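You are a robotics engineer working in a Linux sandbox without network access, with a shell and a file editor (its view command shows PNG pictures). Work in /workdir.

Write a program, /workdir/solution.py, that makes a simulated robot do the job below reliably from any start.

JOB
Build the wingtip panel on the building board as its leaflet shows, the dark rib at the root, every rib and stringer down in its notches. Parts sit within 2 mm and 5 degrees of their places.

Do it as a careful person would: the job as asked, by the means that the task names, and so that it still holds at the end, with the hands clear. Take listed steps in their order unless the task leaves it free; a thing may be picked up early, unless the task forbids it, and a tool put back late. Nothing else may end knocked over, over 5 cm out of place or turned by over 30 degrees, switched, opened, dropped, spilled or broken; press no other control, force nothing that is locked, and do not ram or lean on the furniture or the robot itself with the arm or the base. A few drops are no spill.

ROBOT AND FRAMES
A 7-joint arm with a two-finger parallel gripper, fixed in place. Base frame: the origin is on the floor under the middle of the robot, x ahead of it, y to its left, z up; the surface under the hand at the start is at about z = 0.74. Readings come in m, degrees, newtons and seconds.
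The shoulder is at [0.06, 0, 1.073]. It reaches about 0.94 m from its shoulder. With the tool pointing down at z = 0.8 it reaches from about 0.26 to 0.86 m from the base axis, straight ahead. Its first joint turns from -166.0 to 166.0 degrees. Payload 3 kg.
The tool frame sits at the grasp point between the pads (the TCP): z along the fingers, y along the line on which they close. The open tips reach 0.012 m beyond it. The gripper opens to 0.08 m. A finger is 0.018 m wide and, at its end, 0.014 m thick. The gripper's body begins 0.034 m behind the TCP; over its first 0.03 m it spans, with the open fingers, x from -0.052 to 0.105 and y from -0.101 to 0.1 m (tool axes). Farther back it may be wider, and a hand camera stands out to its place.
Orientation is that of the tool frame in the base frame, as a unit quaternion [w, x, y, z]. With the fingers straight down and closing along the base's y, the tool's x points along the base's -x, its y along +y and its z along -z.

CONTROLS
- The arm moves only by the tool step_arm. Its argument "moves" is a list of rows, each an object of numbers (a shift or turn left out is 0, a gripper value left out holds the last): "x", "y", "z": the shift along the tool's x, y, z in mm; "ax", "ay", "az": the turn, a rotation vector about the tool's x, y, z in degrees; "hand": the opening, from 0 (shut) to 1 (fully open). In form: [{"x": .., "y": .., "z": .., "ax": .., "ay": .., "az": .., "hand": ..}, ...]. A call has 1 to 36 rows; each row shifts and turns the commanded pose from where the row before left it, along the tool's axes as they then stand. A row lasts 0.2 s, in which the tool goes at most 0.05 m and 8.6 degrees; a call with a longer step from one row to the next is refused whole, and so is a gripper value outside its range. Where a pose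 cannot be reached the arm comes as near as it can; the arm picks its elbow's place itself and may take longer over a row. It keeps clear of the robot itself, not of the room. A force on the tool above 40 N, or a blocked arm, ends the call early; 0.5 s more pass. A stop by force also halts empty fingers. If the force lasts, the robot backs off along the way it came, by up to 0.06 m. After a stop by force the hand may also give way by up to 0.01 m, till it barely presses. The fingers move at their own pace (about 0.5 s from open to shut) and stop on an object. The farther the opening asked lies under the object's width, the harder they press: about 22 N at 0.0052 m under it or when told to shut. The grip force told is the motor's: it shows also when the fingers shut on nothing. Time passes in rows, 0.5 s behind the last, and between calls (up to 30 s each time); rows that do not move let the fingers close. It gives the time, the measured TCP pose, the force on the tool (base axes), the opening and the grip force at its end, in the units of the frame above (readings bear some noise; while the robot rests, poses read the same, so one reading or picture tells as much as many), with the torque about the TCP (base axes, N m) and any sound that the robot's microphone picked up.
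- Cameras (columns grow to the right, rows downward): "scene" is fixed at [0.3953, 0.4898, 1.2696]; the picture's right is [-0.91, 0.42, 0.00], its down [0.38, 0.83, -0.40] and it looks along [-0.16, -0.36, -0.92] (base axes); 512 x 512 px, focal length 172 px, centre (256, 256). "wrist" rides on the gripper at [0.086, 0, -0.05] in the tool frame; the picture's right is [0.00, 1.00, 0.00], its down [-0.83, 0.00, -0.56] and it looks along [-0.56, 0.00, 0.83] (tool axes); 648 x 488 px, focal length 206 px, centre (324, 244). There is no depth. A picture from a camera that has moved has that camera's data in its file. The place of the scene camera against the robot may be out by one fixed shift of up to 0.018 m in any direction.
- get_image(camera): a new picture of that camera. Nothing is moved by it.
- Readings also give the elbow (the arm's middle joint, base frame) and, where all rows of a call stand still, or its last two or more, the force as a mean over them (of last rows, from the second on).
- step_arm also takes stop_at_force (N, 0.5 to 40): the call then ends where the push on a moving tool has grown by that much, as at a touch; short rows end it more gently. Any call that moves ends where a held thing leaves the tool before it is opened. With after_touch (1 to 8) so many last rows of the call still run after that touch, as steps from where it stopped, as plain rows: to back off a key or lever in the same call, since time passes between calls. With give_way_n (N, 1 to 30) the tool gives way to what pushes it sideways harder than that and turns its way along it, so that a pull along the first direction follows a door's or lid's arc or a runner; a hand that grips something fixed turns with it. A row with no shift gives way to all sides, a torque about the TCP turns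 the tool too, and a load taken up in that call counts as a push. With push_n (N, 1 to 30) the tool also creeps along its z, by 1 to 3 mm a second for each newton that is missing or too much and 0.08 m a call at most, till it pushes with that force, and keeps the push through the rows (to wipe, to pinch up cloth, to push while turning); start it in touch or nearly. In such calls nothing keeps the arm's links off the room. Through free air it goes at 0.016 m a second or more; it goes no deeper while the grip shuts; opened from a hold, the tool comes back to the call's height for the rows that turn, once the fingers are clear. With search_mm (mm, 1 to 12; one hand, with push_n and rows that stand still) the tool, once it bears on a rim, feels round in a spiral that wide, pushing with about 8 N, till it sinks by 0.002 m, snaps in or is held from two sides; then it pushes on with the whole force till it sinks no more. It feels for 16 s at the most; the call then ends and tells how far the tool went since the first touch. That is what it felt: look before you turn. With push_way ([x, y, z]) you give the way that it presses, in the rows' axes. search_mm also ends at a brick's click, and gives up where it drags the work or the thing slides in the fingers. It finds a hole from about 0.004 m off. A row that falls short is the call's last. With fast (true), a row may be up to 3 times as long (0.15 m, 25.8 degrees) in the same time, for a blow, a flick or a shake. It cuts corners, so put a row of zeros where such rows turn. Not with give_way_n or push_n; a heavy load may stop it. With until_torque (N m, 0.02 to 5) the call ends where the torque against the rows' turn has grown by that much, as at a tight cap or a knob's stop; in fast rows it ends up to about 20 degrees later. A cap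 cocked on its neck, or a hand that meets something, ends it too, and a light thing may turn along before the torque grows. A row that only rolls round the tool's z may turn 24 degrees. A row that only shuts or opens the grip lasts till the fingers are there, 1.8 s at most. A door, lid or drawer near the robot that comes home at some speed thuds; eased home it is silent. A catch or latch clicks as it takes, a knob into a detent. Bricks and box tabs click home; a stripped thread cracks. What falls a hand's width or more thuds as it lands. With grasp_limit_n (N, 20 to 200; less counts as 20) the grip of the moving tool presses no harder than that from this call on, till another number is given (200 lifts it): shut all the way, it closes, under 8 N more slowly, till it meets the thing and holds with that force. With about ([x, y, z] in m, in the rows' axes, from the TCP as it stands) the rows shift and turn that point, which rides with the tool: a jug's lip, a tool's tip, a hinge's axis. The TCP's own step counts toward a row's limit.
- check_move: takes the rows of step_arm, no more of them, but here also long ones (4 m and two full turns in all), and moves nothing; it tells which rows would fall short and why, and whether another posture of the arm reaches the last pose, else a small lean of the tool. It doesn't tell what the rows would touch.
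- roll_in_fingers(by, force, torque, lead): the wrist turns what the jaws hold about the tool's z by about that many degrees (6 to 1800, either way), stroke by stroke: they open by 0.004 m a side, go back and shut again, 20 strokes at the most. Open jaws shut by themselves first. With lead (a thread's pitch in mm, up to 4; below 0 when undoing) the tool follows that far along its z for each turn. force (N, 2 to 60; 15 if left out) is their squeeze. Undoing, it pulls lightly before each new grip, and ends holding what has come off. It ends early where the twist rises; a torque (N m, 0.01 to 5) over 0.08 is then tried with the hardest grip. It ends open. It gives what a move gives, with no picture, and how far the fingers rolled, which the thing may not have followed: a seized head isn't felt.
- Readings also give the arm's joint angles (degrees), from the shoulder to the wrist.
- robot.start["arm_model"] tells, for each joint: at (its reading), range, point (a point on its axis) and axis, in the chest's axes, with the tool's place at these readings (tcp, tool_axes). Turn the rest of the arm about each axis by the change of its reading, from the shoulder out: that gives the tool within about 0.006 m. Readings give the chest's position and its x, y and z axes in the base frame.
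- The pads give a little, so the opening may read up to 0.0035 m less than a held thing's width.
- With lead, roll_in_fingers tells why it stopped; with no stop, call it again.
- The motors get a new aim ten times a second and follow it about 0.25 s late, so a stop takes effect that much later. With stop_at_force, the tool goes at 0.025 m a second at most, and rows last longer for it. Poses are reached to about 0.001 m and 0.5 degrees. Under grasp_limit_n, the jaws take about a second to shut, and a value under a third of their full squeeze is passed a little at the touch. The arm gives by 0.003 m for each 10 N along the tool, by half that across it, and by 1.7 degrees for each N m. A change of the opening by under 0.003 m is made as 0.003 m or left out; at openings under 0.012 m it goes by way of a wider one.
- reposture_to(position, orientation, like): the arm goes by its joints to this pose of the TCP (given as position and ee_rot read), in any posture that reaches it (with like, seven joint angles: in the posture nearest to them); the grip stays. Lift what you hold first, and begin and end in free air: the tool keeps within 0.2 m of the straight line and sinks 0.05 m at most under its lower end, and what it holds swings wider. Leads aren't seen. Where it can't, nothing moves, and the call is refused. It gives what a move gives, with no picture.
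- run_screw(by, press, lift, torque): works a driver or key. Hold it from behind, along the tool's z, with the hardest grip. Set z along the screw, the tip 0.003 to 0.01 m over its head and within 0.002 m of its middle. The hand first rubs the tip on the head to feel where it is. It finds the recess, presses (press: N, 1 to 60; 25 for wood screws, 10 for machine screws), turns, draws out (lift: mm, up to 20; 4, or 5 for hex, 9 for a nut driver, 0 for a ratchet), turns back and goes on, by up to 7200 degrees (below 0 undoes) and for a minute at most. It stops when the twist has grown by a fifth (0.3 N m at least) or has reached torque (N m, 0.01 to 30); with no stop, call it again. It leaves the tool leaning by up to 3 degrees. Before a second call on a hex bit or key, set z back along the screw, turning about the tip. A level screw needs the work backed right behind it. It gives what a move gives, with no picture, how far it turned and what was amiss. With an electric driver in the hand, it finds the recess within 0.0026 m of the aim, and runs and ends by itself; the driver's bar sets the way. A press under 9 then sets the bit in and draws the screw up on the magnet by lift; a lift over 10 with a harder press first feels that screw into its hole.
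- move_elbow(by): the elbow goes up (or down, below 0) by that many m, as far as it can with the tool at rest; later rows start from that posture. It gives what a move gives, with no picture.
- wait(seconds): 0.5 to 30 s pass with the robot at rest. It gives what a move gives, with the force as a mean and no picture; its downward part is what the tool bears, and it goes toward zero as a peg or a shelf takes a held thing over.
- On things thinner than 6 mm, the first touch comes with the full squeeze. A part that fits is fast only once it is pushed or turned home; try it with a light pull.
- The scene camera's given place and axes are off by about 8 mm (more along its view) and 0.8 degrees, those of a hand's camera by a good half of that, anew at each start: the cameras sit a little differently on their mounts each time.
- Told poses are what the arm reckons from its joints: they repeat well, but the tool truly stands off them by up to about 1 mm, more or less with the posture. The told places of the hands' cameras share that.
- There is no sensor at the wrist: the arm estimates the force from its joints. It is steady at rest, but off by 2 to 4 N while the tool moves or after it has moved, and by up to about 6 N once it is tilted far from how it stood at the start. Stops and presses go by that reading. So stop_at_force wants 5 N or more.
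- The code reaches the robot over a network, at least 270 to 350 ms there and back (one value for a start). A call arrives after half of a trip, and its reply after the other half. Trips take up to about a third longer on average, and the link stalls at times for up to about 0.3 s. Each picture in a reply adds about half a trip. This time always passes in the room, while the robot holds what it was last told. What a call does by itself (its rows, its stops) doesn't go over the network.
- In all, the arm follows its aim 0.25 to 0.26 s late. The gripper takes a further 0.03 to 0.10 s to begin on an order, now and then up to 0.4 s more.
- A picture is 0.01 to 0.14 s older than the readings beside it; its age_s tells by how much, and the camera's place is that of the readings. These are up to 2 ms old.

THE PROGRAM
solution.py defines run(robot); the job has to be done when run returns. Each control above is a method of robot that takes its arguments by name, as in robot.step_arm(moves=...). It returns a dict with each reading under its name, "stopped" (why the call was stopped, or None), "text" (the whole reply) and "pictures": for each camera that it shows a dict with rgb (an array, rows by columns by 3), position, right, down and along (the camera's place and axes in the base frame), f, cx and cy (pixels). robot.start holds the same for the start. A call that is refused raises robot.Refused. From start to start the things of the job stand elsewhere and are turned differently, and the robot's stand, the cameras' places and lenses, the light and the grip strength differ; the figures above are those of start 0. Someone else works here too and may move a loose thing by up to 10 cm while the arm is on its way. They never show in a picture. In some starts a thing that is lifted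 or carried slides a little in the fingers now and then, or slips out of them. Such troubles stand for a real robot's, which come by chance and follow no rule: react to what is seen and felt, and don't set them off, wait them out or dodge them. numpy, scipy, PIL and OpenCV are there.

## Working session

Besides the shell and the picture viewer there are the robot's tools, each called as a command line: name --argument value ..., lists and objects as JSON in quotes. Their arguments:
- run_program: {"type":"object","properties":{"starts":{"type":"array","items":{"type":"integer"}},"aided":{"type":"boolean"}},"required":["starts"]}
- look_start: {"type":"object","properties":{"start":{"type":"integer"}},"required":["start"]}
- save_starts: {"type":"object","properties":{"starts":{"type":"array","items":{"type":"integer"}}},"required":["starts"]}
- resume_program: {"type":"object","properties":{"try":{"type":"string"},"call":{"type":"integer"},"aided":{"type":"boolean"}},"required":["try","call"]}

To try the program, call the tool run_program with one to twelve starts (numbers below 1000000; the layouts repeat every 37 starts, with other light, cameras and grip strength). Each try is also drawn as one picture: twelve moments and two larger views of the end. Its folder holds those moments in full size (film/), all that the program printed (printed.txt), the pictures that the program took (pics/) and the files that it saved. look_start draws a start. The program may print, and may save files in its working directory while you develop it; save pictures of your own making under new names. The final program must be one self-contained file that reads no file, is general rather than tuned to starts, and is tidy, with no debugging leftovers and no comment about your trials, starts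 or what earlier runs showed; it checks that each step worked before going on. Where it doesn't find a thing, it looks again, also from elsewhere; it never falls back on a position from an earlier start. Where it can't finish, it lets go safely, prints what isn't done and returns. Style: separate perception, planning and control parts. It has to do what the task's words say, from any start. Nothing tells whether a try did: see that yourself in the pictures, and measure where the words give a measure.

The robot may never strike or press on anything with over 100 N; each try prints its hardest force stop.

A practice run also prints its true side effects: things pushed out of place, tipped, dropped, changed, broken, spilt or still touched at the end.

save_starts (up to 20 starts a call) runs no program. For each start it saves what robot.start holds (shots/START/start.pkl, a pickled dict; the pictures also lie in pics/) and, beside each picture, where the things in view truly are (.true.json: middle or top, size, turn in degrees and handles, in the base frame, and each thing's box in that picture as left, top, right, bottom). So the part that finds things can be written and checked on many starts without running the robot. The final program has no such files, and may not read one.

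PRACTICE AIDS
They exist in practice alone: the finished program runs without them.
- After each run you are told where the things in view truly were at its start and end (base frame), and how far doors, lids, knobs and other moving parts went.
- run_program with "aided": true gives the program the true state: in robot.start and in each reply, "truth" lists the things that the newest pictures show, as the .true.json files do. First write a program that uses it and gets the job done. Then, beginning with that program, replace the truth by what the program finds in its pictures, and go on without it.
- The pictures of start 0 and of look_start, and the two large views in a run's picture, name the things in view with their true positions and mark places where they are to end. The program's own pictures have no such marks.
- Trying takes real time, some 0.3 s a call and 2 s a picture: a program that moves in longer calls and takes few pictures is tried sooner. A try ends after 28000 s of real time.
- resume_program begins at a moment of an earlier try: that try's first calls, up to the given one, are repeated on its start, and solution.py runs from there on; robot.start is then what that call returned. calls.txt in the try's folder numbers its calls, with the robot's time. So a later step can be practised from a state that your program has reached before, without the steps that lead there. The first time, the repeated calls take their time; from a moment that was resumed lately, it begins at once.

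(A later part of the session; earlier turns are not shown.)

```bash
cd /workdir && ls && wc -l dev/*.py && cat build.py rec.sh rg.sh sm.py
```

```text
__pycache__
an.py
ba1.py
ba2.py
build.py
dev
ed.py
lay.py
lib.py
mont.py
mot.py
p1.py
p2.py
p3.py
pics
rec.sh
rg.sh
runs
shots
shp.py
sl.sh
slides.py
sm.py
solution.py
start0
sv.py
t1.py
t10.py
t11.py
t12.py
t13.py
t14.py
t15.py
t16.py
t17.py
t18.py
t19.py
t2.py
t20.py
t21.py
t22.py
t23.py
t24.py
t3.py
t4.py
t5.py
t6.py
t7.py
t8.py
t9.py
tp.py
v
   226 dev/a_geometry.py
   156 dev/b_models.py
    40 dev/base.py
   255 dev/c_fit.py
   361 dev/d_find.py
    39 dev/dbg.py
    22 dev/e1.py
    39 dev/e2.py
    32 dev/e3.py
    21 dev/e4.py
    12 dev/e5.py
    36 dev/e6.py
    31 dev/e7.py
    16 dev/e8.py
     2 dev/e8a.py
    21 dev/e9.py
     4 dev/e9a.py
   280 dev/e_plan.py
   189 dev/f_control.py
   566 dev/g_job.py
    59 dev/x.py
  2407 total
import sys,glob
src=''.join(open(f).read().rstrip('\n')+'\n\n\n' for f in sorted(glob.glob('/workdir/dev/[a-y]_*.py'))).rstrip('\n')+'\n'
if sys.argv[1:]==['final']:
    src=''.join(l for l in src.splitlines(True) if '#DBG' not in l)
else:
    for extra in sys.argv[1:]: src+='\n\n'+open('/workdir/dev/'+extra).read()
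open('/workdir/solution.py','w').write(src)
#!/bin/bash
# recovery lines of a run
for d in runs/$1*; do echo "== $d"; awk '/INJECT|SLIP|AMISS/{on=1} on' $d/log.txt | grep -e INJECT -e SLIP -e SETBACK -e 'fallen?' -e close -e 'grip ' -e ' near' -e '  down' -e shut -e 'put down' -e pushed -e dragged -e pressed -e 'no room' -e ' sits' -e stuck -e AMISS -e HOLD -e ASTRAY -e Error -e '=====' | sed 's/  */ /g; s/np.float..//g' | cut -c1-${2:-100} | head -${3:-60}; done
#!/bin/bash
# rg.sh run from to [width]
awk -v a=$2 -v b=$3 '{n=substr($1,2,length($1)-2)+0} /^\[/&&n>=a&&n<=b' runs/$1/log.txt | grep -v -e filled -e 'stop:' -e follow -e slot | sed 's/  */ /g; s/np.float..//g' | cut -c1-${4:-110}
import sys,glob,re,numpy as np
def nums(s): return [float(x) for x in re.findall(r'-?\d+\.?\d*(?:e-?\d+)?',s)]
for f in sorted(glob.glob(f'/workdir/runs/{sys.argv[1]}_*/log.txt'),key=lambda f:int(f.split('start')[1].split('/')[0])):
    seats=[];ev=[];ins={};fol=[1]
    for l in open(f):
        n=l[:l.find(']')+1]
        if '=====' in l: seats.append([l.split()[2][0],0,0])
        elif 'DOWN' in l and seats: seats[-1][1]+=1
        elif ' stuck' in l and seats: seats[-1][2]+=1
        elif 'SETBACK' in l: ev.append(n+l.split('SETBACK')[1].strip()[:46])
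        elif 'ASTRAY' in l: ev.append(n+'astray%.0f'%np.linalg.norm(nums(l[len(n):])[:3]))
        elif 'UNWIND' in l: ev.append(n+'unwind')
        elif 'OUTOFREACH' in l: ev.append(n+'oor')
        elif 'AMISS' in l: ev.append(n+'amiss')
        elif '40 N' in l: ev.append(n+'40N')
        elif 'Traceback' in l: ev.append('CRASH')
        elif 'slid?' in l:
            x=nums(l[len(n):])
            if (x[2]+x[3]-x[0]-x[1])/2>0.12 and np.abs(x[4:7]).max()>1.5: ev.append(n+'slid%s(%.0f,%.0f,%.0f)'%(seats[-1][0],*x[4:7]))
        elif 'INSPECT' in l:
            k=l.split('INSPECT')[1].split(' mm')[0]; ins[k]=nums(l.split(' mm')[1])
        elif ' follow' in l: fol.append(nums(l[len(n):])[0])
        elif 'sound' in l.lower() or 'heard' in l.lower(): ev.append(l.strip()[:60])
    I=np.array([v[:8] for v in ins.values()]) if ins else np.zeros((1,8))
    try: J=np.array([[float(x) for x in l.split()[2:9]] for l in open(f[:-7]+'joints.txt')]); ev.insert(0,'j3 %d..%d'%(J[:,2].min(),J[:,2].max()))
    except Exception: pass
    print(f.split('/')[-2],' '.join(f'{a}{b}'+'!'*c for a,b,c in seats),'| max',np.abs(I[:,:6]).max(0).round(1),'sup %.2f fol %.2f'%(I[:,6].min(),min(fol)),'|',' '.join(ev[:9]),'...'*(len(ev)>9))
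```

```bash
cd /workdir && cat dev/g_job.py
```

```text
# ======================================================================================
# The job: looking around
# ======================================================================================


class Scout:
    """Carries the hand camera about and keeps what it has found: the panel, the leaflet and the loose parts."""

    def __init__(self, hand):
        self.hand, self.planner, self.camera = hand, hand.planner, hand.camera
        self.panel = None
        self.rack = []
        self.loose = []
        self.leads = []
        self.missed = {}

    def look_from(self, tool):
        with suppress(OutOfReach):
            self.hand.travel(self.planner.within_reach(tool), None if self.hand.held else Arm.FULL_OPENING)
        return self.camera.look()

    def overview(self, bearing):
        return self.look_from(tool_pose(self.planner.point_at(bearing, 330, TABLE_Z + 350), bearing, 12))

    def overviews(self, near, turns=(0, -25, 25)):
        """Overviews toward a point and to both sides of it, each with the middle of what it shows."""
        first = self.planner.bearing(near)
        for turn in turns:
            yield self.overview(first + turn), self.planner.point_at(first + turn, 560, TABLE_Z)

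    def sightings_of_board(self, near):
        """Overviews that show the board, each with the board's rough pose."""
        for overview, middle in self.overviews(near):
            seen = find_board(overview, middle, 600, self.hand.load())
            log('board?', seen and seen.support)  #DBG
            if seen and seen.support > 0.35:
                yield overview, level(seen.pose, BOARD_Z)

    def survey(self):
        """Finds the board and the leaflet, and the hand camera's true place on its mount."""
        planner = self.planner
        hint = find_board(View(self.hand.picture("scene")), (250, 250), 800)
        for overview, board in self.sightings_of_board((hint.pose if hint and hint.support > 0.5 else self.hand.tool)[:3, 3]):
            centre, heading = board[:3, 3], planner.bearing(board[:3, 3])
            views = [self.look_from(planner.viewpoint(centre, height, heading + turn, ahead))
                     for turn, height, ahead in ((-75, 200, 20), (0, 230, 15), (75, 200, 20), (150, 200, 20))]
            correction, board, error = calibrate(views, board)
            log('calibration', to_step(correction), error, board[:3, 3], yaw_of(board))  #DBG
            if error < 1.0:
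                self.camera.correction, self.panel = correction, Panel(board)
                overview.pose = overview.told @ correction
                self.note_leaflet([overview, views[1]])
                return
        raise Setback("the building board is not to be seen")

    def note_leaflet(self, views):
        leaflet = find_leaflet(views, Body(BOARD, self.panel.pose))
        log('leaflet', leaflet.support, to_step(inv(self.panel.pose) @ leaflet.pose))  #DBG
        if leaflet and leaflet.support > 0.6:
            self.planner.leaflet = leaflet.pose

    def find_board_again(self):
        panel, planner = self.panel, self.planner
        for overview, board in self.sightings_of_board(panel.pose[:3, 3]):
            turned = abs(wrap(yaw_of(board) - yaw_of(panel.pose))) > 90
            panel.pose = board @ pose(y=-2, yaw=180) if turned else board
            view = self.look_from(planner.viewpoint(board[:3, 3], 230, planner.bearing(board[:3, 3]), 15))
            if panel.follow(view, self.hand.load(), 12.0):
                log('board again', panel.pose[:3, 3], yaw_of(panel.pose))  #DBG
                self.note_leaflet([overview, view])
                return
        raise Setback("the building board is not to be seen")

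    def fixtures(self):
        leaflet = self.planner.leaflet
        return self.panel.bodies() + ([] if leaflet is None else [Body(LEAFLET, leaflet)])

    def around(self, part):
        """The other things that may be near a part."""
        return self.panel.bodies() + self.rack + [p for p in self.loose if p is not part and p.quality > 0]

    def strays(self, kind):
        return [p for p in self.loose if p.is_stray and p.kind is kind]

    def note_stray(self, part):
        self.loose.append(replace(part, quality=0.0, is_stray=True))
        return self.loose[-1]

    def note_found(self, found, is_outdated):
        """Puts newly found parts in the place of those that they are or that are outdated."""
        self.loose = found + [p for p in self.loose if (p.is_stray or not is_outdated(p))
                              and all(overlap(p, q) < 0.4 or p.is_stray and p.kind is not q.kind for q in found)]

    def is_on_bench(self, T):
        return np.linalg.norm((T - self.panel.pose)[:2, 3]) < 620 and 380 < self.planner.radius(T) < 900

    def look_at(self, centre, height, headings, aheads=(22, 30)):
        return self.look_from(self.planner.easiest([self.planner.viewpoint(centre, height, heading, ahead)
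                                                    for ahead in aheads for heading in headings]))

    def scan_for_strips(self, centre):
        """Looks at the surroundings of a point from two sides and notes the loose strips there."""
        centre, bearing = np.array([*centre[:2], TABLE_Z + REST_HEIGHT]), self.planner.bearing(centre)
        views = [self.look_at(centre, height, bearing + np.array(turns)) for height, turns in ((260, (0, 30, -30)), (220, (70, -70)))]
        wanted = Counter(s.kind for s in self.panel.seats if s.filled is None and s.kind.shape is not RIB)
        found = find_strips(views, wanted, centre, 330, self.fixtures())
        log('scan', centre)  #DBG
        for p in found: log('  found', p.kind.name, p.pose[:3, 3], yaw_of(p.pose), to_step(pose(yaw=-yaw_of(p.pose)) @ p.pose)[3:5], p.quality)  #DBG
        self.note_found(found, lambda p: p.shape is not RIB and np.linalg.norm(p.pose[:3, 3] - centre) < 150)

    def scan_for_ribs(self, centre):
        """Looks for the rack near a point, then along its slots, and notes the ribs in them."""
        centre, bearing = np.array([*centre[:2], TABLE_Z + RACK_FLOOR]), self.planner.bearing(centre)
        seen = find_rack(self.look_at(centre, 240, bearing + np.array((0, 30, -30))), centre, self.fixtures())
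        log('rack?', centre, seen and (seen.pose[:3, 3], yaw_of(seen.pose), seen.quality))  #DBG
        if seen is None or seen.quality < 0.66:
            return
        views = [self.look_at(seen.pose[:3, 3], 200, [yaw_of(seen.pose) + end + turn for turn in turns for end in (0, 180)], (20, 30, 38))
                 for turns in ((0, 12, -12), (30, -30))]
        seen = fit(views[:1], [Body(RACK, seen.pose)], (5, 20, 1, 0.3, 0.3, 2), self.fixtures(), [((0, 1), (6, 25))])
        found = find_ribs(views, Body(RACK, seen.pose), self.fixtures())
        log('rack', seen.pose[:3, 3], yaw_of(seen.pose), seen.quality, [(p.kind.name[0], round(float(p.quality), 2), int(yaw_of(p.pose))) for p in found])  #DBG
        self.rack = [Body(RACK, seen.pose)]
        self.note_found(found, lambda p: p.shape is RIB)

    def places_to_look(self, kind):
        """Where a part of that kind may be: where one was glimpsed or missed, then where an overview shows its like."""
        while self.leads:
            yield self.leads.pop()
        yield from [p.pose[:3, 3] for p in self.loose if p.kind is kind and not p.is_stray][:1]
        for overview, middle in self.overviews(self.panel.pose[:3, 3]):
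            scanned = []
            for _ in range(3):
                known = self.fixtures() + [p for p in self.loose if p.quality > 0.7]
                likes = blue_plates(overview, middle, 600, 5) if kind.shape is RIB else crests(overview, kind, middle, 600, known)
                places = [T[:3, 3] for T in likes if self.is_on_bench(T)]
                places = [p for p in places if all(np.linalg.norm(p - q) > 110 for q in scanned)][:1]
                scanned += places
                yield from places

    def locate(self, kind):
        places = self.places_to_look(kind)
        scan, good = (self.scan_for_ribs, 0.45) if kind.shape is RIB else (self.scan_for_strips, 0.62)
        while True:
            parts = [p for p in self.loose if p.kind is kind and p.quality > good and not p.is_stray]
            if parts:
                return max(parts, key=lambda p: p.quality)
            place = next(places, None)
            if place is None:
                if kind in self.missed:
                    self.note_stray(self.missed.pop(kind))
                raise Setback(f"no {kind.name} is to be seen")
            scan(place)

    def doubt(self, part):
        """Forgets a part and its neighbours, so that their place is looked at anew."""
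        if not part.is_stray:
            self.loose = [p for p in self.loose if p.is_stray or np.linalg.norm(p.middle - part.middle) > 200]
            self.leads.append(part.middle)
            self.missed[part.kind] = part

    def recover(self, stray, hints):
        """Looks for a stray from several sides and ever more widely, then closely; tells whether it was found."""
        centre, bearing = (*stray.middle[:2], TABLE_Z + REST_HEIGHT), self.planner.bearing(stray.middle)
        others = self.around(stray)
        for height, turn, reach, swing in ((210, 70, 30, 12), (240, -70, 110, 40), (320, 70, 220, 60)):
            views = [self.look_at(centre, height + 30, bearing + np.array((0, 30, -30))),
                     self.look_at(centre, height, bearing + np.array((turn, -turn)))]
            found = find_fallen(views, stray, others, reach, swing, hints)
            log('fallen?', reach, found.kind.name, found.middle, yaw_of(found.pose), lean_of(found.pose), found.quality)  #DBG
            if found.quality > 0.5:
                views = [self.look_at(found.middle, 150, yaw_of(found.pose) + side + np.array((0, 180)), (25, 35)) for side in (50, -50)]
                seen = fit_fallen(views, found, others, 4)
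                log('  close', found.at(seen.pose).middle, yaw_of(seen.pose), lean_of(seen.pose), seen.pose[2, 0] * 57.3, seen.support, seen.lengthwise)  #DBG
                if seen.quality > 0.6:
                    stray.pose, stray.quality = seen.pose, seen.quality
                    return True
        stray.quality = 0.0
        return False

    def look_at_board(self, tools):
        """Views from these poses, placed by the board as they show it."""
        panel, views = self.panel, []
        for tool in tools:
            view = self.look_from(tool)
            if not panel.follow(view):
                raise BoardMoved()
            views.append((view, inv(panel.pose) @ view.pose))
        for view, place in views:
            view.pose = panel.pose @ place
        return [view for view, _ in views]

    def inspect(self, seat=None):
        """Measures the parts on the board, from beside one seat or else from all along it; gives the seats that are amiss."""
        panel, planner = self.panel, self.planner
        if seat:
            heading = yaw_of(self.hand.command @ DOWN)
            spots = apply(pose(*(panel.pose @ seat.place)[:3, 3], yaw=heading), [(0, -55, 0), (0, 55, 0)])
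        else:
            heading, spots = planner.bearing(panel.pose[:3, 3]), apply(panel.pose, [(x, 0, 0) for x in (-115, 0, 115)])
        views = self.look_at_board([planner.easiest([planner.viewpoint(spot, height, heading, 28) for height in (170, 200)])
                                    for spot in spots])
        amiss = []
        for other in panel.seats:
            if other.filled is not None:
                seen = panel.refit(other, views, (1, 1, 1, 1, 0.5, 0.5))
                log('INSPECT', other, to_step(inv(other.place) @ inv(panel.pose) @ seen.pose), seen.support, seen.lengthwise, seen.samples, misplacement(other.kind.shape, inv(panel.pose) @ seen.pose, other.place), 'J' * (seat in (None, other)))  #DBG
                if seen.support > 0.55 and seen.samples > 40:
                    other.filled = inv(panel.pose) @ seen.pose
                if seat in (None, other):
                    if seen.support <= 0.55 or not is_in_place(other, other.filled, 0.2 * other.faults):
                        amiss.append(other)
                elif seen.support > 0.7 and seen.samples > 200 and not is_in_place(other, other.filled, 1.0):
                    amiss.append(other)
        return amiss


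# ======================================================================================
# The job: building
# ======================================================================================


class Fetcher:
    """Gets the part for a seat into the hand, upright."""

    APPROACH = 45.0

    def __init__(self, hand, scout):
        self.hand, self.scout, self.planner = hand, scout, hand.planner
        self.refused = []
        self.grip = self.taken_at = None

    @property
    def grip_serves(self):
        return all(T is not self.taken_at for T in self.refused)

    def fetch(self, seat):
        """A stray comes first.  Tells whether the hand holds a part; it does not if a stray has fallen into the seat."""
        scout = self.scout
        strays = scout.strays(seat.kind)
        if not any(self.retrieve(stray, seat) for stray in strays):
            lacking = sum(s.kind is seat.kind and s.filled is None for s in scout.panel.seats)
            if len(strays) >= lacking and all(stray.quality > 0 for stray in strays):
                raise Setback(f"the fallen {seat.kind.name} is not to be had")
            part = scout.locate(seat.kind)
            self.take(part, self.planner.grip(part, scout.panel.pose @ seat.place, scout.around(part), self.refused))
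        return self.hand.held is not None

    def retrieve(self, stray, seat):
        """Takes a stray; one that lies on its side is first stood up against the board's edge.  Where the fingers lack room,
        it is left for later."""
        scout, planner, board = self.scout, self.planner, self.scout.panel.pose
        for _ in range(6):
            if not scout.recover(stray, [board @ seat.place]):
                return False
            for turn in seat.kind.turns:
                if not seat.faults and is_in_place(seat, inv(board) @ stray.pose @ pose(yaw=turn), (1, 1, 6)):
                    seat.filled = inv(board) @ stray.pose @ pose(yaw=turn)
                    scout.loose.remove(stray)
                    return True
            if leans_on(stray, board):
                self.push_upright(stray)
                continue
            if abs(lean_of(stray.pose)) < UPRIGHT:
                grip = planner.grip(stray, board @ seat.place, scout.around(stray), self.refused)
            else:
                grip = planner.pinch(stray, board, scout.around(stray))
            if grip.room < -0.5:
                log('no room', grip.room)  #DBG
                if way := planner.drag(stray, board, scout.around(stray)):
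                    self.drag_free(stray, *way)
                    continue
                if seat.tries <= PATIENCE:
                    return False
            self.take(stray, grip)
            if self.hand.holds_upright():
                return True
            stray = self.put_down(perch(self.hand.held, board))
        return False

    def take(self, part, grip):
        """Looks at the part from just over it, takes it and lifts it."""
        hand, scout, name = self.hand, self.scout, part.kind.name
        log('grip', grip.cost, to_step(grip.hold @ DOWN), to_step(grip.turned), grip.opening, grip.room)  #DBG
        self.grip, self.taken_at = grip, unrolled(part.pose) @ grip.hold
        hand.travel(shifted(self.taken_at, z=self.APPROACH), grip.opening)
        seen = fit_below(hand.camera.look(), part, scout.around(part))
        log('  near', to_step(inv(part.pose) @ seen.pose), seen.support, seen.lengthwise, seen.samples)  #DBG
        if seen.support < 0.65 or seen.quality < 0.55:
            scout.doubt(part)
            raise Setback(f"the {name} is no longer where it was seen")
        pick = unrolled(seen.pose) @ grip.hold
        hand.line(shifted(pick, z=25), rest=0)
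        if abs(lean_of(seen.pose)) > UPRIGHT:
            hand.touch_down(pick)
        else:
            hand.touch(shifted(pick, z=max(0.0, TABLE_Z + FINGERTIP + 1.2 - pick[2, 3])), stride=4, force=8)
        log('  down', to_step(inv(pick) @ hand.tool), hand.force)  #DBG
        if not hand.grasp(part.at(seen.pose), grip):
            scout.doubt(part)
            raise Setback(f"the fingers did not close on the {name}")
        scout.loose.remove(part)
        scout.missed.pop(part.kind, None)
        self.taken_at = hand.command
        hand.rise(25, stride=8)
        if hand.holds_upright():
            hand.see_hold(hand.camera.look(), scout.panel.parts(), (1.0, 0.7, 1.5) if part.shape is RIB else (1.0, *part.kind.play[1:]))

    def put_down(self, tool):
        """Lets the held part go at this pose of the tool, or where it meets something just over it; gives it as a stray."""
        self.hand.travel(shifted(tool, z=12))
        self.hand.touch(tool, stride=2, force=6)
        log('  put down', to_step(inv(tool) @ self.hand.tool))  #DBG
        return self.scout.note_stray(self.hand.release())

    def drag_free(self, part, before, after):
        hand = self.hand
        hand.travel(shifted(before, z=10), 0.0)
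        if hand.touch(shifted(before, z=-4), stride=1, force=5):
            hand.line(shifted(after, z=hand.command[2, 3] - after[2, 3]), stride=4)
            part.pose = after @ inv(before) @ part.pose
        log('  dragged', to_step(inv(after) @ hand.tool), hand.force)  #DBG
        hand.rise()

    def push_upright(self, part):
        """Pushes the foot of a part that leans on the board's edge toward it, with the sides of both fingers."""
        hand = self.hand
        before, after = foot_push(part, self.scout.panel.pose)
        hand.travel(shifted(before, z=10), 60.0)
        hand.touch_down(before)
        hand.touch(shifted(after, z=hand.command[2, 3] - after[2, 3]), stride=2, force=8)
        log('  pushed', to_step(inv(after) @ hand.tool))  #DBG
        hand.line(hand.command @ pose(x=6), stride=3, rest=0)
        hand.rise()


class Setter:
    """Sets the held part into its seat."""

    NUDGES = [(0, 0), (0, 0), (0, 0.4), (0, -0.4), (-0.6, 0), (0.6, 0), (-1.2, 0), (1.2, 0)]

    def __init__(self, hand, panel, turned):
        self.hand, self.panel, self.turned = hand, panel, turned

    def sight(self, seat):
        """The held part's pose in the board's frame, from one picture of both."""
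        view, panel = self.hand.camera.look(), self.panel
        part = self.hand.see_hold(view, panel.parts())
        if not panel.follow(view, [part]):
            raise BoardMoved()
        for other in panel.bearers(seat):
            seen = panel.refit(other, [view], (0.2, 0.2, 0.1, 0.3, 0.03, 0.1), [part])
            if seen.support > 0.6:
                other.filled = inv(panel.pose) @ seen.pose
        log('  filled', *[to_step(inv(s.place) @ s.filled)[[0, 1, 5]] for s in panel.bearers(seat)])  #DBG
        return inv(panel.pose) @ part.pose

    def align(self, seat, offset):
        """Brings the held part to its target with this offset.  The arm comes to rest a little off its aim, and
        differently each time, so the errors of several arrivals are averaged."""
        hand, shape = self.hand, self.hand.held.shape
        arrivals = 0
        for attempt in range(12):
            actual = self.sight(seat)
            wanted = target(seat, self.panel.seats) @ offset @ self.turned
            error = to_step(inv(wanted) @ actual)
            along, across, height = misplacement(shape, actual, wanted)
            log('  align', attempt, error, along, across)  #DBG
            allowed = seat.kind.tolerance + 0.02 * attempt
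            if max(along, across) < allowed and height < 1.5:
                break
            arrivals = 0 if max(along, across) > 1.2 else arrivals + 1
            turning = abs(np.radians(error[5])) * shape.high[0] > 0.55 * allowed
            error *= [1, 1, 1, abs(error[3]) > 0.5, abs(error[4]) > 0.4, turning]
            goal = hand.command @ hand.held.pose @ inv(from_step(error / np.clip(arrivals, 1, 3))) @ inv(hand.held.pose)
            hand.run([goal @ pose(z=-3, yaw=turning), goal, goal])
        return actual

    def shift_on_board(self, x=0.0, y=0.0, z=0.0):
        return shifted(self.hand.command, *(self.panel.pose[:3, :3] @ (x, y, z)))

    def height_over(self, seat):
        """How far the held part's foot is over its seat, by the arm's readings."""
        return (inv(self.panel.pose) @ self.hand.tool @ self.hand.held.pose)[2, 3] - seat.place[2, 3]

    def lower(self, seat, height):
        """Lowers the held part to this height over its seat, or till it or the fingers would touch."""
        depth = min(self.height_over(seat) - height, (inv(self.panel.pose) @ self.hand.tool)[2, 3] - FINGERTIP - 1.5)
        touched = self.hand.touch(self.shift_on_board(z=-depth), stride=1.5, force=6)
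        log('DOWN', touched, depth, self.height_over(seat), self.hand.force, self.hand.torque)  #DBG
        return touched

    def lead_in(self, seat):
        """Sets the stringer on the notches' lower rims and slides it up to the higher ones."""
        toward = -np.sign(seat.place[1, 3])
        if self.lower(seat, NOTCH_RIM - 1.2):
            self.hand.line(self.shift_on_board(z=-1.2))
        self.hand.line(self.shift_on_board(y=toward * (LEAD_IN + 0.6)), stride=0.6)
        log('  slid', to_step(inv(target(seat, self.panel.seats) @ self.turned) @ self.sight(seat)), self.hand.force)  #DBG
        self.hand.line(self.shift_on_board(y=-toward * 0.4))

    def slide_home(self, seat):
        """The rib bears on the floor of the spar's notch; it is slid toward its nose till its slot drops over the spar."""
        hand = self.hand
        hand.line(self.shift_on_board(z=-1.8))
        for step in range(14):
            lag = (inv(self.panel.pose) @ hand.command - inv(self.panel.pose) @ hand.tool)[:3, 3]
            log('  slide', step, self.height_over(seat), lag, hand.force)  #DBG
            if lag[2] > -0.5 or lag[1] > 1.6:
                break
            hand.run([self.shift_on_board(y=0.25, z=1.0)] + [self.shift_on_board(y=0.5)] * 2)
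        hand.command = self.shift_on_board(y=-lag[1])

    def work_in(self, seat):
        """Lowers the part into its seat; where it is held up, it is lifted a little and tried a hair to the side."""
        last = np.zeros(2)
        for offset in seat.kind.feels:
            if any(offset):
                x, y, _ = seat.place[:3, :3] @ (*(offset - last), 0)
                self.hand.run([self.shift_on_board(z=2.0)] + [self.shift_on_board(x, y, 2.0)] * 2)
            last = np.array(offset)
            self.lower(seat, -1.0)
            if seat.kind.shape is RIB and not any(offset) and seat.kind.caught < self.height_over(seat) < 15:
                log('  bears', to_step(inv(seat.place @ self.turned) @ self.sight(seat)))  #DBG
                self.slide_home(seat)
                self.lower(seat, -1.0)
            if self.height_over(seat) < seat.kind.caught:
                return True
        return False

    def settle(self, seat):
        """Brings a part that is in its seat fully down.  A strip is laid against its brackets on one side and at the root,
        so that the notches of all three line up."""
        if self.panel.bearers(seat):
            self.hand.line(self.shift_on_board(z=-np.clip(self.height_over(seat), 0, 3)), stride=1)
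        else:
            self.hand.line(self.shift_on_board(-0.9, 0.8 * np.sign(seat.place[1, 3])))

    @staticmethod
    def hover(seat):
        """The offset from its target at which a part begins to go down."""
        kind = seat.kind
        return pose(-2.0 * (kind.shape is RIB), np.sign(seat.place[1, 3]) * LEAD_IN * (kind.shape is STRINGER), kind.entry + 3.0)

    def approach(self, seat):
        over_seat = self.panel.pose @ shifted(target(seat, self.panel.seats) @ self.hover(seat), z=14)
        self.hand.travel(over_seat @ self.turned @ inv(self.hand.held.pose))

    def insert(self, seat):
        """Tells whether the part went in and was let go.  If not, it is still held just over the seat."""
        hand, kind = self.hand, seat.kind
        for along, across in self.NUDGES:
            self.align(seat, pose(along, across) @ self.hover(seat))
            top = hand.command
            if kind.shape is STRINGER:
                self.lead_in(seat)
            if self.work_in(seat):
                actual = self.sight(seat)
                log('  sits', (along, across), to_step(inv(seat.place @ self.turned) @ actual))  #DBG
                if misplacement(kind.shape, actual, seat.place @ self.turned)[2] < kind.caught + 1.5:
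                    self.settle(seat)
                    seat.filled = target(seat, self.panel.seats)
                    hand.release()
                    return True
            log('  stuck', (along, across))  #DBG
            hand.line(top, stride=4)
        return False


PATIENCE = 4


class Builder:
    """Fills the seats in the leaflet's order and checks each."""

    def __init__(self, robot):
        self.hand = Hand(robot)
        self.scout = Scout(self.hand)
        self.fetcher = Fetcher(self.hand, self.scout)
        self.has_lost_board = False

    def next_seat(self):
        """The first seat that can be worked on; one that keeps failing waits for the others, and in the end is given up."""
        panel = self.scout.panel
        ready = [s for s in panel.seats
                 if not s.is_checked and s.tries < 3 * PATIENCE and all(b.filled is not None for b in panel.bearers(s))]
        held = [s for s in ready if self.hand.held and s.kind is self.hand.held.kind]
        return min(held or ready, key=lambda s: s.tries // PATIENCE, default=None)

    def fill(self, seat):
        hand, fetcher = self.hand, self.fetcher
        if hand.held and not (hand.held.kind is seat.kind and hand.holds_upright() and fetcher.grip_serves):
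            fetcher.put_down(fetcher.taken_at)
        if hand.held or fetcher.fetch(seat):
            setter = Setter(hand, self.scout.panel, fetcher.grip.turned)
            setter.approach(seat)
            if not setter.insert(seat):
                fetcher.put_down(shifted(hand.command, z=-seat.kind.entry))
                raise Setback(f"the {seat.kind.name} does not go into its seat")

    def press_down(self, seat):
        """Presses a part down with the shut fingers where it stands too high."""
        hand, board = self.hand, self.scout.panel.pose
        for point, excess in presses(seat):
            tool = hand.planner.easiest([tool_pose(apply(board, point) + (0, 0, FINGERTIP), yaw_of(board @ seat.place) + turn, pitch)
                                         for pitch in (0, -14) for turn in (0, 180)])
            hand.travel(shifted(tool, z=8), 0.0)
            hand.touch(shifted(tool, z=-excess - 1.5), stride=1.2, force=8)
            log('  pressed', point, excess, to_step(inv(tool) @ hand.tool)[:3])  #DBG
            hand.rise()

    def check(self, seat):
        """Inspects the seat's part, and after the last one all parts.  One that is amiss is pressed down or set anew."""
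        scout, panel = self.scout, self.scout.panel
        amiss = scout.inspect(seat)
        if not amiss and all(s.is_checked or s is seat for s in panel.seats):
            amiss = scout.inspect()
        seat.is_checked = True
        for other in amiss:
            print(f"the {other} does not sit as it should")
            log('AMISS', other)  #DBG
            other.is_checked, other.faults = False, other.faults + 1
        for other in amiss:
            is_only_high = presses(other) and is_in_place(other, other.filled, (1, 1, 7))
            if is_only_high and (other.faults % 2 or not panel.is_free(other)):
                self.press_down(other)
            elif panel.is_free(other):
                scout.note_stray(other.kind.at(panel.pose @ other.filled))
                other.filled = None

    def work_on(self, seat):
        seat.tries += 1
        log('=====', seat)  #DBG
        try:
            if self.has_lost_board:
                self.scout.find_board_again()
                self.has_lost_board = False
            if seat.filled is None:
                self.fill(seat)
            self.check(seat)
        except Setback as setback:
            print(setback)
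            log('SETBACK', setback)  #DBG
            self.has_lost_board |= isinstance(setback, BoardMoved)
            if isinstance(setback, OutOfReach) and self.fetcher.taken_at is not None:
                self.fetcher.refused.append(self.fetcher.taken_at)
            if isinstance(setback, Slip):
                log('SLIP at', self.hand.tool[:3, 3], (inv(self.scout.panel.pose) @ self.hand.tool)[:3, 3])  #DBG
                self.scout.note_stray(setback.part)

    def build(self):
        """Builds as much as it can and gives the seats that are not done."""
        self.scout.survey()
        while seat := self.next_seat():
            self.work_on(seat)
        if self.hand.held:
            self.fetcher.put_down(self.fetcher.taken_at)
        return [seat for seat in self.scout.panel.seats if not seat.is_checked]


def run(robot):
    try:
        undone = ", ".join(map(str, Builder(robot).build()))
        print(f"not done: {undone}" if undone else "the panel is built")
    except Setback as setback:
        print(f"the panel is not built: {setback}")
```

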